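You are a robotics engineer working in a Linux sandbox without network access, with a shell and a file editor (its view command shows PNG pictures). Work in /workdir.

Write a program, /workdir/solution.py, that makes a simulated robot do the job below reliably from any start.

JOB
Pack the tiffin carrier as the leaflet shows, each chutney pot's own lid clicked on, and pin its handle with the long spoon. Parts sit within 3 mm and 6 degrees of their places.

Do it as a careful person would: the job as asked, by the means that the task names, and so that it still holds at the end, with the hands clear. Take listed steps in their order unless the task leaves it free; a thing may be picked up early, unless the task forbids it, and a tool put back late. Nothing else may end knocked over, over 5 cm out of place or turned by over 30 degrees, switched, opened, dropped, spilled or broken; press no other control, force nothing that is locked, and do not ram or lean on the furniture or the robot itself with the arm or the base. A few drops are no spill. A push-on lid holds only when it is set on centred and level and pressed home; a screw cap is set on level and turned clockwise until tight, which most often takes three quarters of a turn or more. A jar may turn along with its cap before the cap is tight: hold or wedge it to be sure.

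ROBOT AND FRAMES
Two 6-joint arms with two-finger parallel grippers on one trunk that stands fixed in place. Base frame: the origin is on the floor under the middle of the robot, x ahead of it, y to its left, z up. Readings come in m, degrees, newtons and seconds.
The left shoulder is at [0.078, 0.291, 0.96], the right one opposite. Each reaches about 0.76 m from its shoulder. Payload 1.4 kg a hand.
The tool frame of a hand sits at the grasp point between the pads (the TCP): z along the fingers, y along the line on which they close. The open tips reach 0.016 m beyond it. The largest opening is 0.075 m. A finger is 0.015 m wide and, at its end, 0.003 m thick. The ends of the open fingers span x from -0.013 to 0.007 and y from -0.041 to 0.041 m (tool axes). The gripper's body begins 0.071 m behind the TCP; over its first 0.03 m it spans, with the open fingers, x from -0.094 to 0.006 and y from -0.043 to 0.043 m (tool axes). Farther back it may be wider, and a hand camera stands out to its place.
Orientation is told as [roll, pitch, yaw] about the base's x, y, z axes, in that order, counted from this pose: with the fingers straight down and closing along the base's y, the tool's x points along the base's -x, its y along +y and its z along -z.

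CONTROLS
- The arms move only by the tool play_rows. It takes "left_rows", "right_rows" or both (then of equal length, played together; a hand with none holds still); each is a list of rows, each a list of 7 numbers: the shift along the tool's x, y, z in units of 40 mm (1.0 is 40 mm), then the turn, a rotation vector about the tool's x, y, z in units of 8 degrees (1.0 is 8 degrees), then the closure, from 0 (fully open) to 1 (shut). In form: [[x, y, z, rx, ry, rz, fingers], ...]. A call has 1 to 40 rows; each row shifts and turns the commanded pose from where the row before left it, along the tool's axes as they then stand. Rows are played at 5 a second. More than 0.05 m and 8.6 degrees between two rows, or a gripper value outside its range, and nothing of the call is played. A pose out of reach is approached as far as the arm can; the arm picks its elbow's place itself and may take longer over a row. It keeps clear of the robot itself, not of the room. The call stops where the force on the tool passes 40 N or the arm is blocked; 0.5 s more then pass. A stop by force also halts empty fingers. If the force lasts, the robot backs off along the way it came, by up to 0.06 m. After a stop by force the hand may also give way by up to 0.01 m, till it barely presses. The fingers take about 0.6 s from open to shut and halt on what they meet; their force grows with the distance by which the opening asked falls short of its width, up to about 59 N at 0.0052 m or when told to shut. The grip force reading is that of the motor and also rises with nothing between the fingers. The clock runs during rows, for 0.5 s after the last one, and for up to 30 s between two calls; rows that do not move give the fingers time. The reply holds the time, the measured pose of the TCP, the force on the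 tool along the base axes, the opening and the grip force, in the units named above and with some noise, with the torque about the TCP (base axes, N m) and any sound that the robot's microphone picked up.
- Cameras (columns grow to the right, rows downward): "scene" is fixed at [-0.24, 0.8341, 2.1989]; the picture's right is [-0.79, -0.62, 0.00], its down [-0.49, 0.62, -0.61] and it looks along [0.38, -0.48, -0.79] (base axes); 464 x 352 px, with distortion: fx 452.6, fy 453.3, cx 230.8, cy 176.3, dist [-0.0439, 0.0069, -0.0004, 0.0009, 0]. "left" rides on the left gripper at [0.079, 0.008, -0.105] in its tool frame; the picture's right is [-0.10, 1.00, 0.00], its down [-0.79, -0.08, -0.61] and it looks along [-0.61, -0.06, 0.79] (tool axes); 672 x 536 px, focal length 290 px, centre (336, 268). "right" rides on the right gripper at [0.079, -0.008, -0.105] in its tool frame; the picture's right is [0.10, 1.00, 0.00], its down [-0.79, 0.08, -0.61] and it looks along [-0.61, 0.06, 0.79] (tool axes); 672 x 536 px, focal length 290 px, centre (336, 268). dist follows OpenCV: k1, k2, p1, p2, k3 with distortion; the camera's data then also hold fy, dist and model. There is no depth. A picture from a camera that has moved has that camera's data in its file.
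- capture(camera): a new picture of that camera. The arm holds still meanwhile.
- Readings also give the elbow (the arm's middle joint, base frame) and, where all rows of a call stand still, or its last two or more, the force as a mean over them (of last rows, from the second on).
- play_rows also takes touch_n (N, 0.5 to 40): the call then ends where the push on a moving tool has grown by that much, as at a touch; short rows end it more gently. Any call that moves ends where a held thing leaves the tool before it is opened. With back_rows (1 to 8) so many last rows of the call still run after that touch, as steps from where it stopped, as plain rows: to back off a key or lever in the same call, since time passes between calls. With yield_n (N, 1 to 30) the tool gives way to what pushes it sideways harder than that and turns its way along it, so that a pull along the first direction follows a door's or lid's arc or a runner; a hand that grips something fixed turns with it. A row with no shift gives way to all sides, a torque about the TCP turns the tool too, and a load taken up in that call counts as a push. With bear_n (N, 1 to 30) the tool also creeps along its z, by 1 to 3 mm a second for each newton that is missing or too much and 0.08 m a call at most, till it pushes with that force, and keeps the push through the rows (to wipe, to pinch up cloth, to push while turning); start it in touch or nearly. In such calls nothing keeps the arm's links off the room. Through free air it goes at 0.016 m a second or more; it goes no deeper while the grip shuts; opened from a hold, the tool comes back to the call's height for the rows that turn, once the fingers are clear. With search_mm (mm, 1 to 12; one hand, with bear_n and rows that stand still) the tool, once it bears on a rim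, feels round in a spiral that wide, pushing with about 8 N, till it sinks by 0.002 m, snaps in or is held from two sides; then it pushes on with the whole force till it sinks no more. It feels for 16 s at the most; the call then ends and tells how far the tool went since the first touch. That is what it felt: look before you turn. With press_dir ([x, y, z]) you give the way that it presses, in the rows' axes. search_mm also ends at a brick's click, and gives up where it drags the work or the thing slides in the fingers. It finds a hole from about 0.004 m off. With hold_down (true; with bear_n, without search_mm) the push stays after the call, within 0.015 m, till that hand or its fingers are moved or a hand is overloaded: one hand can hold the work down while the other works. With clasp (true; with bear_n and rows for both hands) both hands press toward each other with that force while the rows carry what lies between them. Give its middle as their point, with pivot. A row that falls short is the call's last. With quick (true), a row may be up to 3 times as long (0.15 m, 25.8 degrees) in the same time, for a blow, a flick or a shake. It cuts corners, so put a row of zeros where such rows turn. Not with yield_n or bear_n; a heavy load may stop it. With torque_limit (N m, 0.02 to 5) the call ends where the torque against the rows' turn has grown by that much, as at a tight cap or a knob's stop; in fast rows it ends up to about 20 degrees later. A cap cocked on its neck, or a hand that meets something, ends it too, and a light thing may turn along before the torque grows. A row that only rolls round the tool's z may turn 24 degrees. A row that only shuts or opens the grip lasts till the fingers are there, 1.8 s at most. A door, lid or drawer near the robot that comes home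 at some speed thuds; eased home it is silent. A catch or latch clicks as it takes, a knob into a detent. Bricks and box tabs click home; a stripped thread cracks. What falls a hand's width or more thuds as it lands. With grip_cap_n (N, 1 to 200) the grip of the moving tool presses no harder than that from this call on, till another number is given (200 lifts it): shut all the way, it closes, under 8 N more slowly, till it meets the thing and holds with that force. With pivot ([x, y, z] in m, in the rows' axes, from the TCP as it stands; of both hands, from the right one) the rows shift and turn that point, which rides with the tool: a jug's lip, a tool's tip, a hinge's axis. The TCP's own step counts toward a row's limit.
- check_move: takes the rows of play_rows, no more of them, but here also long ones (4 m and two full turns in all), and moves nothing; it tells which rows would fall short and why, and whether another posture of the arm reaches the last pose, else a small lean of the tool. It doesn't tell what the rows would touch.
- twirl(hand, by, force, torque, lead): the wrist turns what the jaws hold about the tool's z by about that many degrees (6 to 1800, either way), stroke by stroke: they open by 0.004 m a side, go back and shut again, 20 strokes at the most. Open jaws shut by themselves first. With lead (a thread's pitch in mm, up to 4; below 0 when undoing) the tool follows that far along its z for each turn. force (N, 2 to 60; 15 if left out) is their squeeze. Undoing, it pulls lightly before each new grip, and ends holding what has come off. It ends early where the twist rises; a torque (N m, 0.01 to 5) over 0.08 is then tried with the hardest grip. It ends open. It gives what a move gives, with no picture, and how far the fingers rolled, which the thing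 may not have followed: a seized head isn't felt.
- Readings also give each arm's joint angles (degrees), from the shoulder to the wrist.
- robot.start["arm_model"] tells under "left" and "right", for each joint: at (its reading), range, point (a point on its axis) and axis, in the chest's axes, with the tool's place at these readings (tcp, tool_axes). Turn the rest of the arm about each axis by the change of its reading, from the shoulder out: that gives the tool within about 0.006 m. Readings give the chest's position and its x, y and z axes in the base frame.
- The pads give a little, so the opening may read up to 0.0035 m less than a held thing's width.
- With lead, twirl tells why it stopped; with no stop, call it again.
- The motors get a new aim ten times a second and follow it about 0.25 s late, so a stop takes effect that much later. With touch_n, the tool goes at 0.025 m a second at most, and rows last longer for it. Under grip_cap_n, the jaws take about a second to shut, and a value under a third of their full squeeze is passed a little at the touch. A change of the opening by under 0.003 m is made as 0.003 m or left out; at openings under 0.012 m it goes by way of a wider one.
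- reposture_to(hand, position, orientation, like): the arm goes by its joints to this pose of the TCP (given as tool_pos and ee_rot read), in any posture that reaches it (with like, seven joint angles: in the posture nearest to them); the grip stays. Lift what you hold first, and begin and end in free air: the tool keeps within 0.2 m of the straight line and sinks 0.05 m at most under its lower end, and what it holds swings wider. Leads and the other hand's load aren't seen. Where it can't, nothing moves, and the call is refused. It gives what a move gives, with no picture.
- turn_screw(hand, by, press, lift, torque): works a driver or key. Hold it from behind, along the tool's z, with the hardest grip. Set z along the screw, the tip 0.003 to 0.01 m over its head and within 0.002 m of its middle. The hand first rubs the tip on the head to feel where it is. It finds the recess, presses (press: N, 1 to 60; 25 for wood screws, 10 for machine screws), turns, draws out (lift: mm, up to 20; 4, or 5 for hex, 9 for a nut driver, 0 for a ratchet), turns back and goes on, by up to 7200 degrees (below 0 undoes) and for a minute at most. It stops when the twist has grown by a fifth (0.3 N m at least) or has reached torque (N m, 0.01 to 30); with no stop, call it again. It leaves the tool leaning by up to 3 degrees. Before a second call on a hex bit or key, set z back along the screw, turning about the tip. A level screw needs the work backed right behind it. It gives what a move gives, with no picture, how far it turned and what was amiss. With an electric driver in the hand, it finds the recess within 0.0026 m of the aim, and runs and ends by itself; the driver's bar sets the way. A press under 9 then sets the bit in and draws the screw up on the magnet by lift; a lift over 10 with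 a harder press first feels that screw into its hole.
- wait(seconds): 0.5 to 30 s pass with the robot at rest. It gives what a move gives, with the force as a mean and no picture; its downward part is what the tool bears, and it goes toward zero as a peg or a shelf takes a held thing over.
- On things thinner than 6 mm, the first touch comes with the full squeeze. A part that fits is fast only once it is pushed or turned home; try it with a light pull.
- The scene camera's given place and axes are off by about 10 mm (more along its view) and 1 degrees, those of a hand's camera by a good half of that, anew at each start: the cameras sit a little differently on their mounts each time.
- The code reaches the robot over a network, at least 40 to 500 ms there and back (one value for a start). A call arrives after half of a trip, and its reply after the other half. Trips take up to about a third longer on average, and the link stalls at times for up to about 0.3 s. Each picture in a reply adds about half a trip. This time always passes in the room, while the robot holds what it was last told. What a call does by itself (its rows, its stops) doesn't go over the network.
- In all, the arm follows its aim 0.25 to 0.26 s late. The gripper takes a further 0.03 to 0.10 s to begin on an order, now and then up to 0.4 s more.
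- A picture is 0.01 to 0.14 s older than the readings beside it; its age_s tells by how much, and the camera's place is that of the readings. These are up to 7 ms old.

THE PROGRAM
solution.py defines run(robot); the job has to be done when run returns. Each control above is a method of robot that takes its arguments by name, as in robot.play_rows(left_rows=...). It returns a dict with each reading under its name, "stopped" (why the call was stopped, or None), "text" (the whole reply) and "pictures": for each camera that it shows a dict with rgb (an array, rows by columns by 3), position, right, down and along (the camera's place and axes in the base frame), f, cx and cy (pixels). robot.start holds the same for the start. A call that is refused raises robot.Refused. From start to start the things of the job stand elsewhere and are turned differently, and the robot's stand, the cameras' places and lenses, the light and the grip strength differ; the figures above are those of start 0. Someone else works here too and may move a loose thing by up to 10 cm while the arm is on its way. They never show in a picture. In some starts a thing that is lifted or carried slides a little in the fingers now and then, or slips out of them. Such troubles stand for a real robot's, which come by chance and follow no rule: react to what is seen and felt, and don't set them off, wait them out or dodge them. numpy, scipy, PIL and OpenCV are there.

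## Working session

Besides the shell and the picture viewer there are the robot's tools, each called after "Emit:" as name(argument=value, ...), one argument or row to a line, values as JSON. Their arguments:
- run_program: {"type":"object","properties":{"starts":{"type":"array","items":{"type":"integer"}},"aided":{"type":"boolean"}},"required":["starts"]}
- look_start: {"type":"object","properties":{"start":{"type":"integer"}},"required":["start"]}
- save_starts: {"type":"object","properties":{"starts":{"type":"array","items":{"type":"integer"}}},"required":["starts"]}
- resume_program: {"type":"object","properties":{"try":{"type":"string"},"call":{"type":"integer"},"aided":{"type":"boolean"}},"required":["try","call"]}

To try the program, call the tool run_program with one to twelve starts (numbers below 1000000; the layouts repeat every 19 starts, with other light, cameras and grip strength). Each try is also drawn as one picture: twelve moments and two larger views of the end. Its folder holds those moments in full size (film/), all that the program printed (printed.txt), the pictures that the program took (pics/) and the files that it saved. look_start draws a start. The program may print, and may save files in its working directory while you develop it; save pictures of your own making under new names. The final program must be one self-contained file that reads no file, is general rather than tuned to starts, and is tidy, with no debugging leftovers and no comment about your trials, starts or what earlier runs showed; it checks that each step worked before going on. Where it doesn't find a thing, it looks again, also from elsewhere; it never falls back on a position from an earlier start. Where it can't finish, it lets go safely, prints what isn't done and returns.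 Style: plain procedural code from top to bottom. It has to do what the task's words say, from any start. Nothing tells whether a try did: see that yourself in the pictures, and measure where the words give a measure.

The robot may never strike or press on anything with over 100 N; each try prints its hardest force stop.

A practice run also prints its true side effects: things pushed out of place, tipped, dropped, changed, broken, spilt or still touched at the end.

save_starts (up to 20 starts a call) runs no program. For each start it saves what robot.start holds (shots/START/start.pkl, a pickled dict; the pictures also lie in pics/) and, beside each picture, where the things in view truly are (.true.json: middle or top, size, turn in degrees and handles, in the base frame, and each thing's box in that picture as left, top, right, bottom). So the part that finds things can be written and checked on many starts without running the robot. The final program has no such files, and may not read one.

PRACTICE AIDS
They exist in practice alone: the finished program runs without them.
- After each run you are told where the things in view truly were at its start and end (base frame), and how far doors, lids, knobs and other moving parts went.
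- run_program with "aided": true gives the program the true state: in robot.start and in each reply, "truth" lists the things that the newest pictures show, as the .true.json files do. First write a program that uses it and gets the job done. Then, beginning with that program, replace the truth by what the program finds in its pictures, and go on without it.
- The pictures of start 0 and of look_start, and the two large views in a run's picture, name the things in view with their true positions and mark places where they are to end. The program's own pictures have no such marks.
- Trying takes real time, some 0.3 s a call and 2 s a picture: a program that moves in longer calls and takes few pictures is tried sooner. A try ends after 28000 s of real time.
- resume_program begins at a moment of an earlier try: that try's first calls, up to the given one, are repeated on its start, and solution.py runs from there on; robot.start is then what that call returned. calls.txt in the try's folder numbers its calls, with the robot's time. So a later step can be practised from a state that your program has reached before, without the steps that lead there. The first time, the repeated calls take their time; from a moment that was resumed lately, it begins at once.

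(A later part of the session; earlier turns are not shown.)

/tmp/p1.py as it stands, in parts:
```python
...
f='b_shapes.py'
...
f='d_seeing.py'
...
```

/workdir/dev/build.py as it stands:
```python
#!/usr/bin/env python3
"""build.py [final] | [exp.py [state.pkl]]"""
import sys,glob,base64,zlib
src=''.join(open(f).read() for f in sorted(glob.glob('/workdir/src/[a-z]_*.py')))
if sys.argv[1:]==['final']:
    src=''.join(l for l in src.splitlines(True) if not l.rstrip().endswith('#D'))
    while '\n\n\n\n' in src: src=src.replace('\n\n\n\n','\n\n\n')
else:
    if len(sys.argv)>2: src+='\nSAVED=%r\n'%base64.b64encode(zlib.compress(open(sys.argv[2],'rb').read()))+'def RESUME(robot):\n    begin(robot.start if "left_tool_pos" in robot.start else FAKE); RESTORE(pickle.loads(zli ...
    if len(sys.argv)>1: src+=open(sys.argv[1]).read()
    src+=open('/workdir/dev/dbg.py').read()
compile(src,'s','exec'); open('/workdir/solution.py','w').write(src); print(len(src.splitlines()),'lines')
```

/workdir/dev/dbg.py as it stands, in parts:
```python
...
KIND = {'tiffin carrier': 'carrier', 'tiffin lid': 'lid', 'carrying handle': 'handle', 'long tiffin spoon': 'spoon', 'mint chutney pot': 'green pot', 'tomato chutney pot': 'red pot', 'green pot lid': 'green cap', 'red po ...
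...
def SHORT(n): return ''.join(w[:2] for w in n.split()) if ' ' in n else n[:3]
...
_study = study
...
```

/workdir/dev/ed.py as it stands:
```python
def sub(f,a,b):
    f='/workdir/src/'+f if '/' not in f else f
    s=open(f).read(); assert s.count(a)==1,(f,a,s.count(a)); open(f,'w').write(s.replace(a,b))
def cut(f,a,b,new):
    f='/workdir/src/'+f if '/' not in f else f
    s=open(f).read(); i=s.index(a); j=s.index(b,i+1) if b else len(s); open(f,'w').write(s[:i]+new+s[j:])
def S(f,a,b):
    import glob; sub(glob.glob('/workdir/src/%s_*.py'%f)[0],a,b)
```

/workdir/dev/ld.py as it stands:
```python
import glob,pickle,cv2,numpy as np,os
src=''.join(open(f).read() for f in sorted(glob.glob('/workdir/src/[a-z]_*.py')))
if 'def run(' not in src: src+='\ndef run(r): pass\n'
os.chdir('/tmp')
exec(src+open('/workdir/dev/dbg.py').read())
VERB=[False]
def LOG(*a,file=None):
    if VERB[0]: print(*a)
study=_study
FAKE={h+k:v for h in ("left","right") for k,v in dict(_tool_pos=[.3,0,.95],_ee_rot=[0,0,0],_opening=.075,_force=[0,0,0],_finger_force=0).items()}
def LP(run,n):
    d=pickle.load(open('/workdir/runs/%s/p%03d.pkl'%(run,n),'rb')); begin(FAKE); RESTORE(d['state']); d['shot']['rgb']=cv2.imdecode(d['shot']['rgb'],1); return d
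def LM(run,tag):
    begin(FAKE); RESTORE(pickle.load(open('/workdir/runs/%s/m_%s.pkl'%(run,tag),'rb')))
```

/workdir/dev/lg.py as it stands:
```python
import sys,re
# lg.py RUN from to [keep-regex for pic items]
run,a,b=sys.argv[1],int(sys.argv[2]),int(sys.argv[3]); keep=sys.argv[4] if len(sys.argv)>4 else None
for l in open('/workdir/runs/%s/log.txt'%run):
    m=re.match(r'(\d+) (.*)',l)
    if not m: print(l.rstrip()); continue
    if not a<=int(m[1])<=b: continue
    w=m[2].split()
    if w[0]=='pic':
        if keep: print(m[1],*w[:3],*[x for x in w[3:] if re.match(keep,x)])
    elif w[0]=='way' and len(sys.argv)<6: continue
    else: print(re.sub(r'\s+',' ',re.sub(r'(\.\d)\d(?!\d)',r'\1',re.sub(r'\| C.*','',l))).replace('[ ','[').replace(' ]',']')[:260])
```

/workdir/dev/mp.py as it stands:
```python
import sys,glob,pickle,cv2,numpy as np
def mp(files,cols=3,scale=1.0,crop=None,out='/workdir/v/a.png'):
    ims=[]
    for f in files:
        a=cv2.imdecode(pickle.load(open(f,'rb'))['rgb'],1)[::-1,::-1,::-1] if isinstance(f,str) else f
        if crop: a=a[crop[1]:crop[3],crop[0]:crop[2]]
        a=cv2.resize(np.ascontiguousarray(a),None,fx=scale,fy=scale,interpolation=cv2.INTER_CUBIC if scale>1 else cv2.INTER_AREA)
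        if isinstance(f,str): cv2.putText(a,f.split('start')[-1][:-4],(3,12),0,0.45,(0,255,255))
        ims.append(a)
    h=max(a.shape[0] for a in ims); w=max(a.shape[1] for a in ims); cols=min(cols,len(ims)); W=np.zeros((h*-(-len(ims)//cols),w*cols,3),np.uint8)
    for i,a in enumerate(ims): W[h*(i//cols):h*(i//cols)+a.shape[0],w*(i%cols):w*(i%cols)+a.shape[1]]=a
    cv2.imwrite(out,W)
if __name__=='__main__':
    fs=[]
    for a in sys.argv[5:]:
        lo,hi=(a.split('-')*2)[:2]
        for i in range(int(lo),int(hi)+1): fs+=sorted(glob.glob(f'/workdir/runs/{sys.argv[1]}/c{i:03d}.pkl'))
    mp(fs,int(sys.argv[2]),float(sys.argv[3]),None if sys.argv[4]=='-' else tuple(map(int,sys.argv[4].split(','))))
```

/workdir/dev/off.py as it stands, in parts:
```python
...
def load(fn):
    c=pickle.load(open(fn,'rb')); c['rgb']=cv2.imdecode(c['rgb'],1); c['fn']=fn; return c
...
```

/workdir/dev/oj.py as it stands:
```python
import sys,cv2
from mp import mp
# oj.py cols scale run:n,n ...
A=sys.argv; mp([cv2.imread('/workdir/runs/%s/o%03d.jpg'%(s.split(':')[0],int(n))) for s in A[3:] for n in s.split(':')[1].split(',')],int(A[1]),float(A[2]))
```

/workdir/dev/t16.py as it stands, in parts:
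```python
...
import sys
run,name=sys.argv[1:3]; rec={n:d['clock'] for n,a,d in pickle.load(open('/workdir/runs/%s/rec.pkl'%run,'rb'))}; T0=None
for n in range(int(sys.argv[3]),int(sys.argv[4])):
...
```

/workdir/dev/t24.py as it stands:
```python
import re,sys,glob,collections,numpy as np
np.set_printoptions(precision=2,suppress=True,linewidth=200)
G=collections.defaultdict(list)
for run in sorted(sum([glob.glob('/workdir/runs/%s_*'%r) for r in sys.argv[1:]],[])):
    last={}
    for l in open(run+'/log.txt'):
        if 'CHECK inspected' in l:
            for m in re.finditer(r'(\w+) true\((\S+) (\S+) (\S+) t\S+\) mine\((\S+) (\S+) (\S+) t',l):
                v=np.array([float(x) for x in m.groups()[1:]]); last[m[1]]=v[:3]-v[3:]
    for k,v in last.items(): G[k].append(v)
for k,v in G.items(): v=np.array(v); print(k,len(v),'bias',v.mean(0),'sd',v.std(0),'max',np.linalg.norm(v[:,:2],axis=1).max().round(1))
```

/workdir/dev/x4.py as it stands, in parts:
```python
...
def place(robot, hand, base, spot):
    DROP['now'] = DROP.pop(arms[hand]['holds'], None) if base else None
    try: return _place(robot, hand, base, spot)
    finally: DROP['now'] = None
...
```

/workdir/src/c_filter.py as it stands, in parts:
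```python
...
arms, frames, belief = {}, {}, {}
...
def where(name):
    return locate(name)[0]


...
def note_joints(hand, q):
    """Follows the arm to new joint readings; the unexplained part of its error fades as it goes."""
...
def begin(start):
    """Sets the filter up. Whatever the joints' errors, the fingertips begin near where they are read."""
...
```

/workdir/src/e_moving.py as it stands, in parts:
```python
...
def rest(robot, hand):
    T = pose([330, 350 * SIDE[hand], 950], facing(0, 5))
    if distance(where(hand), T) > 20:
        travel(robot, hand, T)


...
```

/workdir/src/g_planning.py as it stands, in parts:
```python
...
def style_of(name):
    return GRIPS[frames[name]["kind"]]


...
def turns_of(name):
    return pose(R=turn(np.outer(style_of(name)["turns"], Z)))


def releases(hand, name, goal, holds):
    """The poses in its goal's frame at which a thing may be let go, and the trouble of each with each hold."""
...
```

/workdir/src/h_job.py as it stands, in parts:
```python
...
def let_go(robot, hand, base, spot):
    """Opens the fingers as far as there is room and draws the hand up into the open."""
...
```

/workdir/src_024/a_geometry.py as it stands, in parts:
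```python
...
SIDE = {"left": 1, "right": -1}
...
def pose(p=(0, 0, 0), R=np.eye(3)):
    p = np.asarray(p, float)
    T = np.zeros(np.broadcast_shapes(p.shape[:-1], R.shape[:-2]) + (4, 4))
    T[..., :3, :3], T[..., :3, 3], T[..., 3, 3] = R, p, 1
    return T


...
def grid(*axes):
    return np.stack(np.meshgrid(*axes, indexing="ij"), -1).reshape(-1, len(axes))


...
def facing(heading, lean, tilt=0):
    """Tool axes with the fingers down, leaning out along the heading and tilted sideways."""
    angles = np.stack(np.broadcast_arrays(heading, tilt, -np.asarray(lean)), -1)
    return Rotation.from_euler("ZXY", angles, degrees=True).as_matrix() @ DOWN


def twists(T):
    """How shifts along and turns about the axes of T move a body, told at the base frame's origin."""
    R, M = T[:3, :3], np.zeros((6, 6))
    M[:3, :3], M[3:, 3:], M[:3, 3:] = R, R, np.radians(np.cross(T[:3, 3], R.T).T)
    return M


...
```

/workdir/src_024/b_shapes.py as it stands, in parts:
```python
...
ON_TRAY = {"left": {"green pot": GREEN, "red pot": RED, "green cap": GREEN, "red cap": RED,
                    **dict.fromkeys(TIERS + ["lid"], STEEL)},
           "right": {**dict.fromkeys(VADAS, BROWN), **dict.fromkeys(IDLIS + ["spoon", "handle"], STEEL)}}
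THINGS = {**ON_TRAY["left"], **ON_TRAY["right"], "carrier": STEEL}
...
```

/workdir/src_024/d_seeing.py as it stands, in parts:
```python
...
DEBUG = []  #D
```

```bash
cd /workdir/dev; python3 sm.py 025 0 | cut -c1-200 | grep -v "^##" | sed 's/snaps.*//'; for r in 79 80; do N=$(grep "forced drop .* cap" ../runs/025_start$r/log.txt | cut -d' ' -f1); python3 lg.py 025_start$r $N 9999 | grep -v "settle\|lined up\|grip left\|^[0-9]* lag" | cut -c1-150 | head -34; done
```

```text
  err fiid:1.8 seid:1.1 thid:1.1 foid:0.4 fiti:1.4 repo:1.6 grpo:0.7 grca:0.7 seti:0.0 fiva:1.2 seva:0.5 thva:2.4 lid:0.0 han:0.0 spo:1.6
  retries {'first idli': 2, 'fourth idli': 2, 'red pot': 3, 'first vada': 3, 'second vada': 2, 'third vada': 2, 'lid': 3, 'spoon': 4} 
  err fiid:1.5 seid:0.4 thid:1.7 foid:1.5 fiti:0.0 repo:0.4 grpo:1.1 grca:1.2 seti:0.0 fiva:2.5/t180 seva:2.4 thva:0.6 lid:0.0 han:0.0 spo:1.0
  retries {'second idli': 4, 'third idli': 2, 'fourth idli': 2, 'red cap': 3, 'first vada': 3, 'third vada': 2, 'spoon': 4} 
  err fiid:0.5 seid:1.1 thid:0.5/t180 foid:1.1 fiti:1.0 repo:1.6 grpo:0.7 grca:1.6 seti:0.0 fiva:0.1 seva:1.6 thva:0.4 lid:1.0 han:1.0
  retries {'third idli': 4, 'fourth idli': 2, 'green pot': 2, 'red cap': 3, 'first vada': 2, 'second vada': 4, 'third vada': 2, 'spoon': 6} 
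  err fiid:0.5 seid:0.5 thid:1.1 foid:1.1 fiti:1.0 repo:1.6 grpo:0.7 grca:0.7 seti:1.0 fiva:1.5 seva:0.6 thva:1.4 lid:0.0 han:1.4
  retries {'carrier': 2, 'first idli': 5, 'fourth idli': 2, 'red pot': 2, 'red cap': 3, 'first vada': 2, 'second vada': 4, 'third vada': 2, 'spoon': 6} 
  err fiid:1.2 seid:0.4 thid:1.0 foid:2.4 fiti:1.0 repo:1.9 grpo:1.1 grca:1.1 seti:0.0 fiva:1.1/t180 seva:0.5 thva:0.7 lid:1.0 han:1.0 spo:1.0
  retries {'first idli': 2, 'second idli': 4, 'fourth idli': 2, 'green pot': 2, 'green cap': 3, 'first vada': 4, 'third vada': 2, 'spoon': 4} 
  err fiid:1.4 seid:0.5 thid:1.8/t180 foid:1.1 fiti:1.0 repo:0.7 grpo:1.6 grca:1.6 seti:0.0 fiva:0.9 seva:1.8 thva:1.1
  retries {'third idli': 5, 'fourth idli': 2, 'second vada': 3, 'third vada': 2, 'lid': 6} 
  err fiid:1.6 seid:1.0 thid:0.6 foid:1.6 fiti:1.4 repo:1.8 grpo:0.5 reca:1.8
  retries {'first idli': 3, 'fourth idli': 3, 'green cap': 6} 
  err fiid:0.5 seid:0.4 thid:0.9/t180 foid:0.5 fiti:0.0 repo:1.2 grpo:1.0 reca:1.8/t180
  retries {'first idli': 2, 'third idli': 3, 'fourth idli': 2, 'red cap': 6} 
  err fiid:0.9 seid:1.9 thid:1.9 foid:1.8 fiti:1.0 repo:1.6 grpo:0.4 reca:1.6 grca:0.4 seti:0.0 fiva:1.2 seva:1.1 thva:2.2 lid:0.0 han:1.4 spo:1.0
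  retries {'third idli': 3, 'fourth idli': 2, 'green cap': 3, 'first vada': 3, 'third vada': 2, 'spoon': 4} 
  err fiid:1.6 seid:0.6 thid:0.6 foid:1.6 fiti:0.0 repo:1.6 grpo:0.8 grca:0.6 seti:1.0 fiva:1.9 seva:1.8 thva:0.4 lid:1.0 han:0.0 spo:1.3
  retries {'first idli': 3, 'fourth idli': 2, 'first vada': 3, 'third vada': 2, 'lid': 3, 'spoon': 4} 
395 MISHAP forced drop green cap [478. 71. 153.] rel [-22. 88.] 
396 !! None ['heard: thud'] 
397 CHECK dropped grca NOTRUTH mine(-20.3 87.3 153.2) 
397 MISHAP lies [([0.495, 0.075, 0.745], 180)] 
397 MISHAP dropped 
397 STEP green cap 2 
399 travel left [429.9 33.3 928.0] legs 1 tried 0 ends [48.2 40.4] 
401 travel left [446.1 101.6 961.7] legs 2 tried 2 ends [40.0 39.7] 
403 travel left [432.3 74.6 961.7] legs 1 tried 0 ends [40.2 41.9] 
405 scores 0.3 0.4 [[486.9 73.8 738.3 0. 0. 0.]] [[486.0 74.9 737.2 8.2 3.7 0.]] 
405 travel left [441.2 96.2 961.7] legs 1 tried 0 ends [41.2 44.1] 
407 scores 0.4 0.4 [[486.2 74.8 741.4 0. 0. 0.]] [[486.8 74.6 736.1 5.0 7.8 0.]] 
407 SOUGHT green cap [486.3 74.9 742.0] [-0.0 -0.0 0.] None ('green cap', 0.6, 0.4, 4) 
407 CHECK found grca true(-24.2 97.8 0.3 t180) mine(-23.9 97.6 1.9 t0.3) 
407 STEP green cap 3 
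407 grip plan green cap left style/gap,spare x2 [0. 10. 0. 9.5 11.6 5.4 23.3] 
408 travel left [483.8 73.8 795.8] legs 2 tried 1 ends [45.1 17.5] 
422 in hand green cap [-0.5 -0.0 -0.3] [-0.2 0.5 -0.1] 
422 release green cap [-0. -0. -144.] 0.1 [] 
422 travel left [361.2 29.2 867.6] legs 3 tried 5 ends [6.5 19.6] 
424 CHECK top grca true(-0.2 -29.4 107.3 t179) mine(-0.4 -30.6 107.9 t0.7) 
471 MISHAP the green cap does not go in 
471 STEP green cap 4 
474 release green cap [0. 0. -24.] 17307780.9 [] 
474 travel left [631.7 297.7 802.6] legs 0 tried 999 FAILED ends [18.3 21.4] 
474 MISHAP the left hand has no free way 
474 STEP green cap 5 
475 release green cap [0. 0. -24.] 17307780.9 [] 
475 travel left [631.7 297.7 802.6] legs 0 tried 999 FAILED ends [18.4 21.4] 
475 MISHAP the left hand has no free way 
475 STEP green cap 6 
476 release green cap [0. 0. -24.] 17307780.9 [] 
476 travel left [631.7 297.7 802.6] legs 0 tried 999 FAILED ends [18.6 21.4] 
476 MISHAP the left hand has no free way 
341 MISHAP forced drop red cap [583. 106. 83.] rel [-74. 198.] 
343 CHECK dropped reca NOTRUTH mine(-75.0 196.3 82.9) 
343 MISHAP lies [([0.585, 0.058, 0.745], 180)] 
343 MISHAP dropped 
343 STEP red cap 2 
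345 travel left [515.1 133.8 954.2] legs 1 tried 0 ends [50. 50.] 
347 travel left [512.7 126.9 954.2] legs 1 tried 0 ends [50. 50.] 
349 travel left [507.2 100.6 953.3] legs 1 tried 0 ends [50. 50.] 
351 scores 0.6 0.6 [[581.1 56.1 740.7 0. 0. 0.]] [[579.9 58.1 739.2 16.6 14.3 0.]] 
351 SOUGHT red cap [581.3 56.3 739.9] [0.1 0.0 0.] None ('red cap', 0.7, 0.6, 3) 
351 CHECK found reca true(-25.2 188.7 0.3 t180) mine(-25.3 188.6 0.4 t0.2) 
351 STEP red cap 3 
351 grip plan red cap left style/gap,spare x2 [0. 30. 0. 31.5 16.6 5.4 43.4] 
352 travel left [574.2 59.5 793.9] legs 1 tried 0 ends [50. 20.1] 
361 in hand red cap [-0.7 -0.0 -0.6] [-0.1 1.4 0.0] 
361 release red cap [0. 0. 24.] 0.1 [] 
361 travel left [421.6 3.6 866.4] legs 3 tried 15 ends [19.4 15.5] 
363 CHECK top reca true(-0.0 30.4 107.3 t178) mine(0.0 29.7 107.1 t0.4) 
398 MISHAP the red cap does not go in 
398 STEP red cap 4 
401 release red cap [0. 0. 16.] 0.0 [] 
401 travel left [617.1 155.4 802.4] legs 2 tried 25 ends [15.5 24.2] 
403 CHECK top reca true(-115.3 247.1 47.3 t180) mine(-115.3 247.0 47.0 t0.3) 
408 CHECK opened reca true(-116.1 248.2 4.3 t180) mine(-115.2 248.8 4.2 t0.3) 
409 grip plan red cap left style/gap,spare x2 [0. 30. 0. 15.7 11.6 5.4 32.4] 
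410 travel left [618.7 155.5 797.5] legs 1 tried 0 ends [19.4 20.1] 
418 in hand red cap [-0.5 -0.0 -0.6] [-0.1 1.3 0.1] 
418 release red cap [0. 0. 24.] 0.1 [] 
418 travel left [422.0 4.1 866.7] legs 2 tried 11 ends [21.5 15.6] 
420 CHECK top reca true(-3.5 27.9 105.3 t179) mine(-3.5 27.8 105.5 t0.3) 
446 CHECK opened reca true(-1.1 30.6 71.3 t180) mine(-1.2 30.8 64.3 t0.1) 
448 tilt red cap 0.5 z [1.8 0.1 25.6] 
449 travel left [428.5 6.2 870.9] legs 1 tried 0 ends [25.9 27.1] 
456 press 4 [-2.1 2.4 -4.2] [-0.1 0.6 0.5] 
```

```bash
cd /workdir/dev; for r in 73 74 81 82; do grep "CHECK inspected" ../runs/025_start$r/log.txt | grep thva | tail -1 | grep -o "\(fiva\|seva\|thva\) true([^)]*) mine([^)]*)" | paste -sd' '; done; grep "CHECK inspected" ../runs/025_start77/log.txt | grep foid | tail -2 | grep -o "foid true([^)]*) mine([^)]*)"; python3 t24.py 024 025 | cut -c1-100; python3 lg.py 025_start80 456 9999 | grep -v "settle\|lined up\|grip left\|^[0-9]* lag\|press" | cut -c1-150 | head -24
```

```text
fiva true(29.6 -15.8 86.0 t0) mine(29.5 -16.1 85.8 t0.4) seva true(-28.5 -16.0 86.0 t0) mine(-29.4 -15.9 85.9 t0.4) thva true(-0.3 30.6 86.0 t0) mine(0.4 31.3 85.5 t0.1)
fiva true(30.8 -15.4 86.0 t180) mine(30.2 -16.2 85.9 t0.3) seva true(-26.2 -16.8 86.0 t0) mine(-27.3 -16.6 85.8 t0.3) thva true(-0.5 32.6 86.0 t0) mine(-0.7 32.9 85.5 t0.1)
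fiva true(29.7 -16.1 86.0 t0) mine(29.8 -15.7 86.1 t0.6) seva true(-28.3 -17.6 86.0 t0) mine(-28.5 -16.1 85.8 t0.4) thva true(-1.8 31.7 86.0 t0) mine(-0.8 32.8 85.6 t0.1)
fiva true(30.5 -16.7 86.0 t0) mine(29.9 -16.5 85.8 t0.3) seva true(-27.2 -15.4 86.0 t0) mine(-27.6 -15.6 85.8 t0.3) thva true(-0.2 32.6 86.0 t0) mine(-0.1 33.1 85.6 t0.1)
foid true(-28.3 25.0 3.4 t0) mine(-27.2 25.6 3.7 t0.0)
fiid 22 bias [ 0.13  0.01 -0.3 ] sd [0.55 0.38 0.  ] max 1.5
seid 22 bias [ 0.25 -0.13 -0.3 ] sd [0.53 0.44 0.  ] max 1.6
thid 22 bias [ 0.03 -0.05 -0.3 ] sd [0.45 0.42 0.  ] max 0.9
foid 22 bias [-0.15 -0.28 -0.3 ] sd [0.53 0.4  0.  ] max 1.4
fiti 22 bias [-0.11 -0.04 -0.12] sd [0.34 0.34 0.06] max 1.0
repo 22 bias [-0.11  0.04  0.13] sd [0.4  0.42 0.1 ] max 1.1
grpo 22 bias [-0.04 -0.04  0.17] sd [0.5  0.39 0.14] max 1.1
grca 20 bias [-0.   -0.03 -0.03] sd [0.47 0.42 0.19] max 1.0
seti 20 bias [ 0.13 -0.07 -0.21] sd [0.37 0.37 0.06] max 1.0
fiva 20 bias [ 0.16 -0.2   0.12] sd [0.41 0.46 0.14] max 1.3
seva 20 bias [ 0.42 -0.25  0.22] sd [0.46 0.54 0.11] max 1.5
thva 20 bias [ 0.03 -0.44  0.46] sd [0.53 0.49 0.07] max 1.8
lid 19 bias [-0.44  0.01 -0.52] sd [0.48 0.43 0.13] max 1.5
han 19 bias [-0.61 -0.23 -0.38] sd [0.54 0.49 0.14] max 1.6
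spo 17 bias [0.36 0.1  0.16] sd [0.66 0.94 0.24] max 2.7
reca 6 bias [-0.33  0.18 -0.17] sd [0.38 0.47 0.14] max 1.1
466 travel left [393.2 7.9 935.5] legs 1 tried 0 ends [26.2 39.9] 
468 travel left [442.8 34.2 939.6] legs 1 tried 0 ends [40.2 34.7] 
470 CHECK inspected reca true(-0.8 31.6 71.3 t180) mine(-0.2 31.2 71.4 t0.4) 
470 ===== red cap clock 942.6 cpu 119 
470 STEP red cap 5 
470 grip plan red cap left style/gap,spare x2 [0. 20. 0. 5.3 18.3 5.4 25.2] 
471 travel left [425.7 3.7 865.7] legs 1 tried 0 ends [33.6 14.3] 
481 in hand red cap [-0.3 0. 0.2] [0.0 -0.1 -0.1] 
481 release red cap [0. 0. 24.] 0.1 [9, 3] 
520 MISHAP the red cap does not go in 
520 STEP red cap 6 
523 release red cap [0. 0. 8.] 17307780.9 [] 
523 travel left [620.0 156.0 803.4] legs 0 tried 999 FAILED ends [17.8 26.1] 
523 MISHAP the left hand has no free way 
524 release red cap [0. 0. 8.] 17307780.9 [] 
524 travel left [620.0 156.0 803.4] legs 0 tried 999 FAILED ends [17.4 26.1] 
524 MISHAP the left hand has no free way 
525 release red cap [0. 0. 8.] 17307780.9 [] 
525 travel left [620.0 156.0 803.4] legs 0 tried 999 FAILED ends [17.4 26.1] 
525 MISHAP the left hand has no free way 
526 release red cap [0. 0. 8.] 17307780.9 [] 
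526 travel left [620.0 156.0 803.4] legs 0 tried 999 FAILED ends [17.4 26.1] 
526 MISHAP the left hand has no free way 
526 ===== end clock 1001.7 cpu 124 
```

```bash
cd /workdir/dev; N=$(grep "forced drop spoon" ../runs/025_start75/log.txt | cut -d' ' -f1); python3 lg.py 025_start75 $N 9999 spo | grep -v "travel\|grip right" | cut -c1-140 | head -24; A=$(grep " pic " ../runs/025_start75/log.txt | tail -3 | cut -d' ' -f3 | sed -n '1p;3p' | paste -sd,); B=$(grep " pic " ../runs/025_start76/log.txt | tail -1 | cut -d' ' -f3); C=$(awk '/forced drop lid/{f=1} f&&$2=="pic"{print $3}' ../runs/025_start78/log.txt | sed -n 3p); python3 oj.py 2 0.8 025_start75:$A 025_start76:$B 025_start78:$C
```

```text
749 MISHAP forced drop spoon [405. -173. 56.] rel [242. -44.] 
751 CHECK dropped spo NOTRUTH mine(241.9 -43.2 57.6) 
751 MISHAP lies [([0.407, -0.1, 0.746], 1)] 
751 MISHAP dropped 
751 STEP spoon 2 
755 pic 241 right
757 pic 242 right
759 pic 243 right
759 scores 0.8 0.8 [[410.7 -171.1 739.7 0. 0. -91.9]] [[410.8 -172.7 736.9 -4.4 3.7 -92.]] 
759 SOUGHT spoon [410.9 -171.4 737.4] [-0.1 -0.0 -91.8] None ('spoon', 0.8, 1.1, 6) 
759 CHECK found spo true(242.5 -35.8 -4.2 t1) mine(241.2 -37.5 -2.2 t0.3) 
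759 STEP spoon 3 
759 grip plan spoon right style/gap,spare x2 [180. 30. 0. 47. 32.6 5.1 26.1] 
762 pic 244 right spo:0.88:1.7:5
765 pic 245 right spo:0.91:1.1:3
768 MISHAP something is in the right hand's way 
768 STEP spoon 4 
769 grip plan spoon right style/gap,spare x2 [180. 30. 0. 47.5 33. 5.2 26.1] 
772 pic 246 right spo:0.92:0.6:3
775 pic 247 right spo:0.93:0.8:3
778 MISHAP something is in the right hand's way 
778 STEP spoon 5 
779 grip plan spoon right style/gap,spare x2 [180. 30. 0. 47.9 33.1 5.2 26.2] 
782 pic 248 right spo:0.91:1.0:3
```

View /workdir/v/a.png

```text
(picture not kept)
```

```bash
cd /workdir/dev; python3 - <<'E'
from ed import *
S('g','''    The fingers should close along a level line, and not along one that has just failed."""
    style, turns = style_of(name), turns_of(name)
    angles = grid(style["headings"], style["leans"], style["tilts"])
    holds = pose(style["point"], facing(*angles.T))''','''    The fingers should close along a level line; after a failed grip along another, or elsewhere on the spoon."""
    style, turns, failed = style_of(name), turns_of(name), frames[name]["failed"]
    point = style["point"] - 34 * X * (len(failed) % 3 if frames[name]["kind"] == "spoon" else 0)
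    angles = grid(style["headings"], style["leans"], style["tilts"])
    holds = pose(point, facing(*angles.T))''')
S('g','sum(0.1 * (closing @ failed)**4 for failed in frames[name]["failed"])','sum(0.1 * (closing @ way)**4 for way in failed)')
S('h','''        place(robot, hand, None, frames[name]["home"])
        let_go(robot, hand, None, frames[name]["home"])
''','''        spots, holds = pose(np.outer(range(0, -101, -20), X)) @ frames[name]["home"], (inv(where(name)) @ where(hand))[None]
        spot = min(spots, key=lambda spot: max(0.5, releases(hand, name, spot, holds)[1].min()))
        place(robot, hand, None, spot)
        let_go(robot, hand, None, spot)
''')
S('h','''notes what has slipped out, backs into the open and puts down what is still held."""''','''notes what has slipped out, backs into the open and puts what is still held
    down where it came from, or as much nearer as the arm needs."""''')
E
python3 lg.py 025_start76 0 9999 | grep -B8 -A3 "cannot reach" | cut -c1-150; python3 lg.py 025_start76 0 75 | grep -A12 "STEP carrier" | cut -c1-130 | head -30
```

```text
88 travel right [524.7 -245.0 811.8] legs 1 tried 0 ends [50. 16.8] 
93 settle right 1 [-0.1 -0.1 1.2] [0. 0.0 -0.0] 
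96 settle right 1 [0.4 -0.2 0.6] [0.0 0.0 -0.0] 
97 grip right 0.0 3.5 -> 43.2 4.7 
99 in hand first idli [0.4 0.0 0.9] [-0.1 0.7 0.0] 
99 release first idli [2. -5. 20.] 0.3 [] 
99 travel right [374.4 -19.5 861.8] legs 3 tried 3 ends [23.7 14.2] 
102 CHECK top fiid true(20.5 -21.1 97.4 t4) mine(20.3 -20.8 98.3 t5.6) 
102 MISHAP the right arm cannot reach 
102 STEP first idli 4 
103 grip right 0.0 3.5 -> 43.2 4.4 
103 release first idli [0. 0. 168.] 0.0 [] 
36 STEP carrier 1 
37 grip left 75.0 200 -> 75.0 0.0 
37 travel left [448.2 20.2 954.2] legs 1 tried 0 ends [50. 50.] 
39 travel left [466.2 42.4 953.3] legs 1 tried 0 ends [50. 50.] 
41 travel left [453.9 27.9 954.2] legs 1 tried 0 ends [50. 50.] 
43 scores 0.6 0.6 [[542.2 8.5 740.2 0. 0. -103.8]] [[541.6 9.5 741.5 0.0 0.2 -105.2]] 
43 SOUGHT carrier [542.3 8.6 739.6] [0.0 -0.0 -104.0] None ('carrier', 0.7, 0.4, 9) 
43 CHECK found 
43 STEP carrier 2 
43 grip plan carrier left style/gap,spare x2 [90. 35. 0. 50. 18.9 50. 42.8] 
44 grip left 21.0 200 -> 21.0 0.1 
44 travel left [558.1 78.4 948.7] legs 2 tried 1 ends [50. 14.3] 
49 settle left 0 [0.0 0.7 0.3] [0.0 -0.1 0.1] 
50 grip left 0.0 200 -> 2.7 59.6 
52 in hand carrier [0.0 0.1 0.2] [-0.0 -0.0 -0.1] 
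52 release carrier [0. 0. 0.] 0.0 [] 
52 travel left [377.0 70.1 920.2] legs 1 tried 0 ends [50. 27.] 
54 CHECK top 
58 grip left 17.0 200 -> 16.8 0.1 
59 CHECK opened 
61 MOVED carrier 0.6 1 
```

```bash
cd /workdir/dev; python3 lg.py 025_start76 0 36 car | grep -v travel | cut -c1-60 | paste -sd'|' | cut -c1-1200; grep -o "car:[0-9.]*" ../runs/025_start76/finds.txt | head -60 | paste -sd' '; python3 oj.py 3 0.6 025_start76:1,2,6,7,10,15
```

```text
2 pic 1 right|4 pic 2 right|6 pic 3 right car:0.64:1.2:2|8 pic 4 right|10 pic 5 right car:0.62:1.4:1|12 pic 6 right|14 pic 7 right|16 pic 8 right car:0.69:1.4:2|18 pic 9 right car:0.66:1.7:3|21 pic 10 left|23 pic 11 left car:0.37:4.2:6|25 pic 12 left car:0.44:4.2:8|27 pic 13 left|29 pic 14 left car:0.33:1.0:7|31 pic 15 left|33 pic 16 left|34 pic 17 left|35 pic 18 left|36 pic 19 right|36 pic 20 right|36 pic 21 right|36 pic 22 right|36 pic 23 right|36 pic 24 right|36 pic 25 right|36 pic 26 right|36 pic 27 right|36 pic 28 left|36 pic 29 left|36 pic 30 left|36 pic 31 left|36 pic 32 left|36 pic 33 left|36 pic 34 left|36 pic 35 left|36 pic 36 left|36 ===== surveyed clock 102.6 cpu 27 |36 STEP carrier 1 
car:0.6 car:0.44 car:0.44 car:0.47 car:0.4 car:0.37 car:0.37 car:0.35 car:0.61 car:0.23 car:0.19 car:0.29 car:0.47 car:0.29 car:0.21 car:0.21 car:0.34 car:0.22 car:0.22 car:0.22 car:0.2 car:0.19 car:0.22 car:0.25 car:0.17 car:0.53 car:0.35 car:0.38 car:0.4 car:0.2 car:0.43 car:0.24 car:0.29 car:0.51 car:0.35 car:0.37 car:0.2 car:0.36 car:0.4 car:0.24 car:0.27 car:0.52 car:0.36 car:0.19 car:0.33 car:0.37 car:0.4 car:0.4 car:0.26
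```

View /workdir/v/a.png

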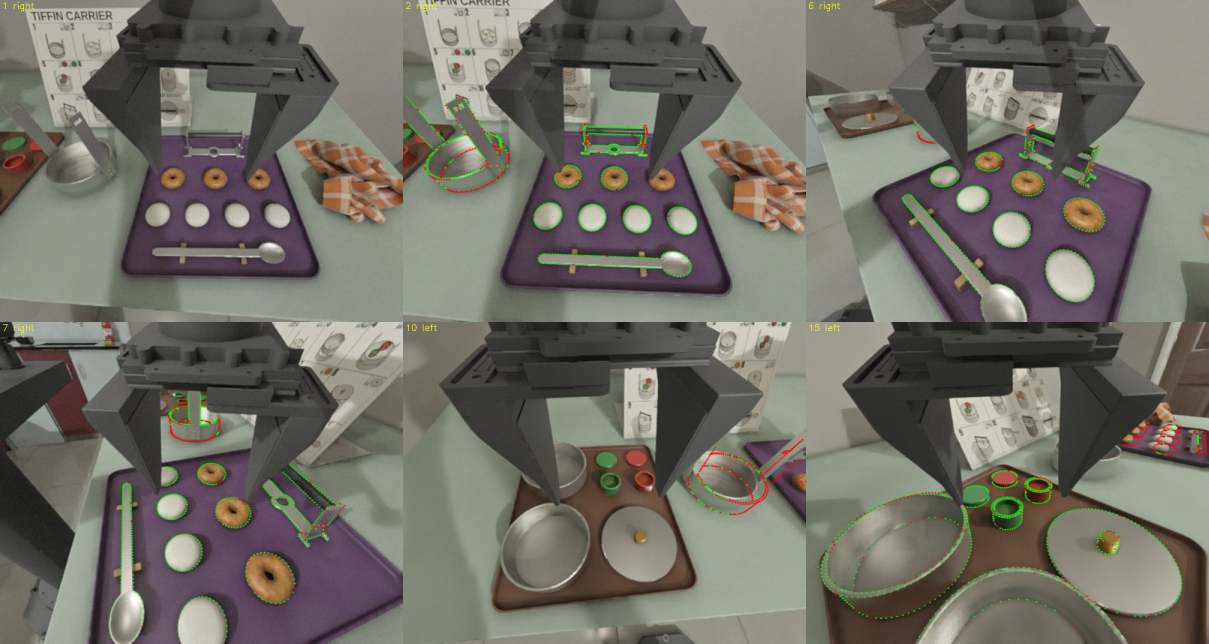

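```bash
cd /workdir/dev; cat > t39.py <<'E'
from ld import *
import sys,re
# how well are both arms tied to the carrier after the survey
for d in sorted(sum((glob.glob('/workdir/runs/%s_*'%r) for r in sys.argv[1:]),[])):
    run=d.split('/')[-1]; out=[]; P={'left':[],'right':[]}; N={'left':[],'right':[]}
    for l in open(d+'/log.txt'):
        if 'surveyed' in l: break
        if (m:=re.match(r'\d+ pic (\d+) (\w+).* car:([-\d.]+):([\d.]+)',l)):
            (P if int(m[1])>18 else N)[m[2]].append((float(m[3]),float(m[4])))
    ok={h:sum(s>.47 for s,_ in P[h]) for h in P}
    print(run[-2:]+':%d/%d'%(ok['right'],ok['left']),N['left'][0] if N['left'] else '',end='; ')
E
python3 t39.py 020 021 023 024 025
```

```text
19:4/5 (0.61, 3.5); 25:4/5 (0.53, 3.2); 27:5/5 (0.2, 1.7); 28:4/6 (0.58, 1.5); 33:1/0 (0.18, 2.4); 34:6/8 (0.62, 4.1); 35:6/5 (0.35, 3.7); 37:4/7 (0.54, 1.9); 39:4/6 (0.44, 6.1); 40:0/0 (0.41, 4.8); 41:5/8 (0.69, 1.9); 42:5/8 (0.56, 4.8); 43:3/6 (0.59, 4.1); 45:5/7 (0.61, 3.4); 48:3/8 (0.51, 5.8); 49:6/4 (0.44, 3.7); 50:4/4 (0.52, 5.0); 51:4/4 (0.27, 2.8); 53:6/8 (0.41, 5.7); 55:2/7 (0.4, 4.2); 57:4/4 (0.26, 5.0); 58:5/0 (0.2, 1.5); 59:4/5 (0.3, 2.8); 60:2/7 (0.6, 3.3); 61:4/8 (0.67, 1.6); 62:4/5 (0.57, 3.8); 63:4/5 (0.54, 3.3); 64:4/7 (0.57, 2.8); 65:5/5 (0.2, 2.2); 66:4/6 (0.56, 1.3); 39:6/5 (0.2, 1.5); 40:4/6 (0.55, 2.7); 43:3/5 (0.65, 3.1); 48:3/8 (0.46, 5.3); 61:4/8 (0.64, 2.9); 62:4/5 (0.61, 3.6); 67:2/7 (0.52, 3.1); 68:6/4 (0.59, 3.2); 69:5/4 (0.54, 4.4); 70:4/4 (0.63, 4.0); 71:4/6 (0.24, 3.1); 72:6/8 (0.56, 3.6); 73:5/4 (0.7, 2.7); 74:4/6 (0.58, 5.4); 75:4/8 (0.65, 3.1); 76:0/0 (0.37, 4.2); 77:6/5 (0.34, 4.7); 78:4/4 (0.24, 2.7); 79:4/6 (0.61, 3.7); 80:4/8 (0.57, 3.3); 81:3/5 (0.6, 1.0); 82:4/5 (0.61, 2.9); 
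```

```bash
cd /workdir/dev; python3 - <<'E'
from ed import *
S('f','''def survey(robot):''','''def let_drift():
    """Lets the right arm, with the things that it has found, be shifted as a whole against the left one."""
    A = np.zeros((len(belief["mean"]), 2))
    A[arms["right"]["base"]] = np.eye(3, 2)
    for name in ["carrier", *ON_TRAY["right"]]:
        if frames[name]["known"]:
            A[frames[name]["slot"]] = inv(twists(where(name)))[:, :2]
    belief["cov"] += 10**2 * A @ A.T


def survey(robot):''')
S('f','''            rest(robot, hand)
    belief["cov"] = prior
''','''            rest(robot, hand)
        let_drift()
    belief["cov"] = prior
''')
S('f','''[6, 6, 0.2, 0.2, 0.2, 4])
    for hand, q,''','''[6, 6, 0.2, 0.2, 0.2, 4])
    let_drift()
    for hand, q,''')
E
cat > t40.py <<'E'
from ld import *
import sys,ld,time
# t40.py on|off run... : replays the survey, compares with the truth
def replay(run):
    D=[pickle.load(open('/workdir/runs/%s/p%03d.pkl'%(run,n),'rb')) for n in range(1,19)]
    rec=pickle.load(open('/workdir/runs/%s/rec.pkl'%run,'rb'))
    begin(dict(FAKE,left_tool_pos=[.29,.2,.975],right_tool_pos=[.28,-.4,.975])); it=iter(D); N=[]
    def cap(camera):
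        d=next(it)
        for h in SIDE:
            a=d['state']['arms'][h]; note_joints(h,a['q']); arms[h].update(play=a['play'],opening=a['opening'])
        return dict(pictures={camera:dict(d['shot'],rgb=cv2.imdecode(d['shot']['rgb'],1))})
    def st(h,s,*a):
        DEBUG.clear(); p=ld._study(h,s,*a); N.append([d for d in DEBUG if d[0]=='carrier']); return p
    ld.study=st; ld.travel=ld.viewpoint=ld.rest=lambda *a: None
    survey(type('R',(),dict(capture=cap,Refused=KeyError)))
    T={}
    for d in D:
        for t in d['truth']:
            if t['name'] in KIND: T[KIND[t['name']],tuple(np.round(t['centre'][:2],2))]=np.array(t['centre'][:2])*1000
    P=np.array([(where(n)[:2,3],min((v for k,v in T.items() if k[0].split()[-1]==n.split()[-1]),key=lambda v:norm(v-where(n)[:2,3]))) for n in THINGS if frames[n]['known']])
    P=P[norm(P[:,0]-P[:,1],axis=1)<40]; a,b=((P-P.mean(0))@[1,1j]).T; r=np.vdot(a,b); e=np.abs(a*r/abs(r)-b)
    ok=lambda ns: sum(n[0][1]>.47 for n in ns if n); f=[n[0] for n in N[27:] if n]
    return '%s:%d/%d n%.1f e%.1f%s'%(run[-2:],ok(N[18:27]),ok(N[27:]),f[0][2] if f else 0,np.sqrt((e**2).mean()),''.join(' -'+SHORT(n) for n in THINGS if not frames[n]['known']))
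if sys.argv[1]=='off': ld.let_drift=lambda: None
for run in sys.argv[2:]: print(replay(run),end='; ',flush=True)
E
R="020_start33 021_start40 023_start58 025_start76 021_start39 021_start48 021_start53 023_start57 025_start74 025_start77 024_start71 025_start81"
(timeout 570 python3 t40.py off $R > /tmp/off.txt 2>&1 &); timeout 570 python3 t40.py on $R > /tmp/on.txt 2>&1; sleep 5; cat /tmp/off.txt; echo; echo; cat /tmp/on.txt
```

```text
33:3/8 n2.9 e0.5; 40:4/6 n1.6 e0.5; 58:3/6 n1.9 e0.5; 76:0/0 n0.0 e1.0 -car; 39:3/6 n2.0 e0.5; 48:3/8 n2.5 e0.5; 53:6/8 n1.9 e0.5; 57:4/4 n2.7 e0.7; 74:4/6 n1.5 e0.9; 77:6/5 n1.4 e0.5; 

33:4/8 n2.2 e0.4; 40:4/6 n1.6 e0.5; 58:5/6 n2.0 e0.5; 76:4/6 n1.7 e0.4; 39:5/5 n2.0 e0.4; 48:3/8 n2.6 e0.5; 53:6/8 n1.9 e0.5; 57:4/4 n2.5 e0.7; 74:4/6 n1.6 e0.9; 77:5/5 n1.6 e0.4; 71:4/6 n2.5 e0.5; 81:3/5 n1.9 e0.5; 
```

```bash
cd /workdir/dev; python3 build.py
```

```text
1570 lines
```

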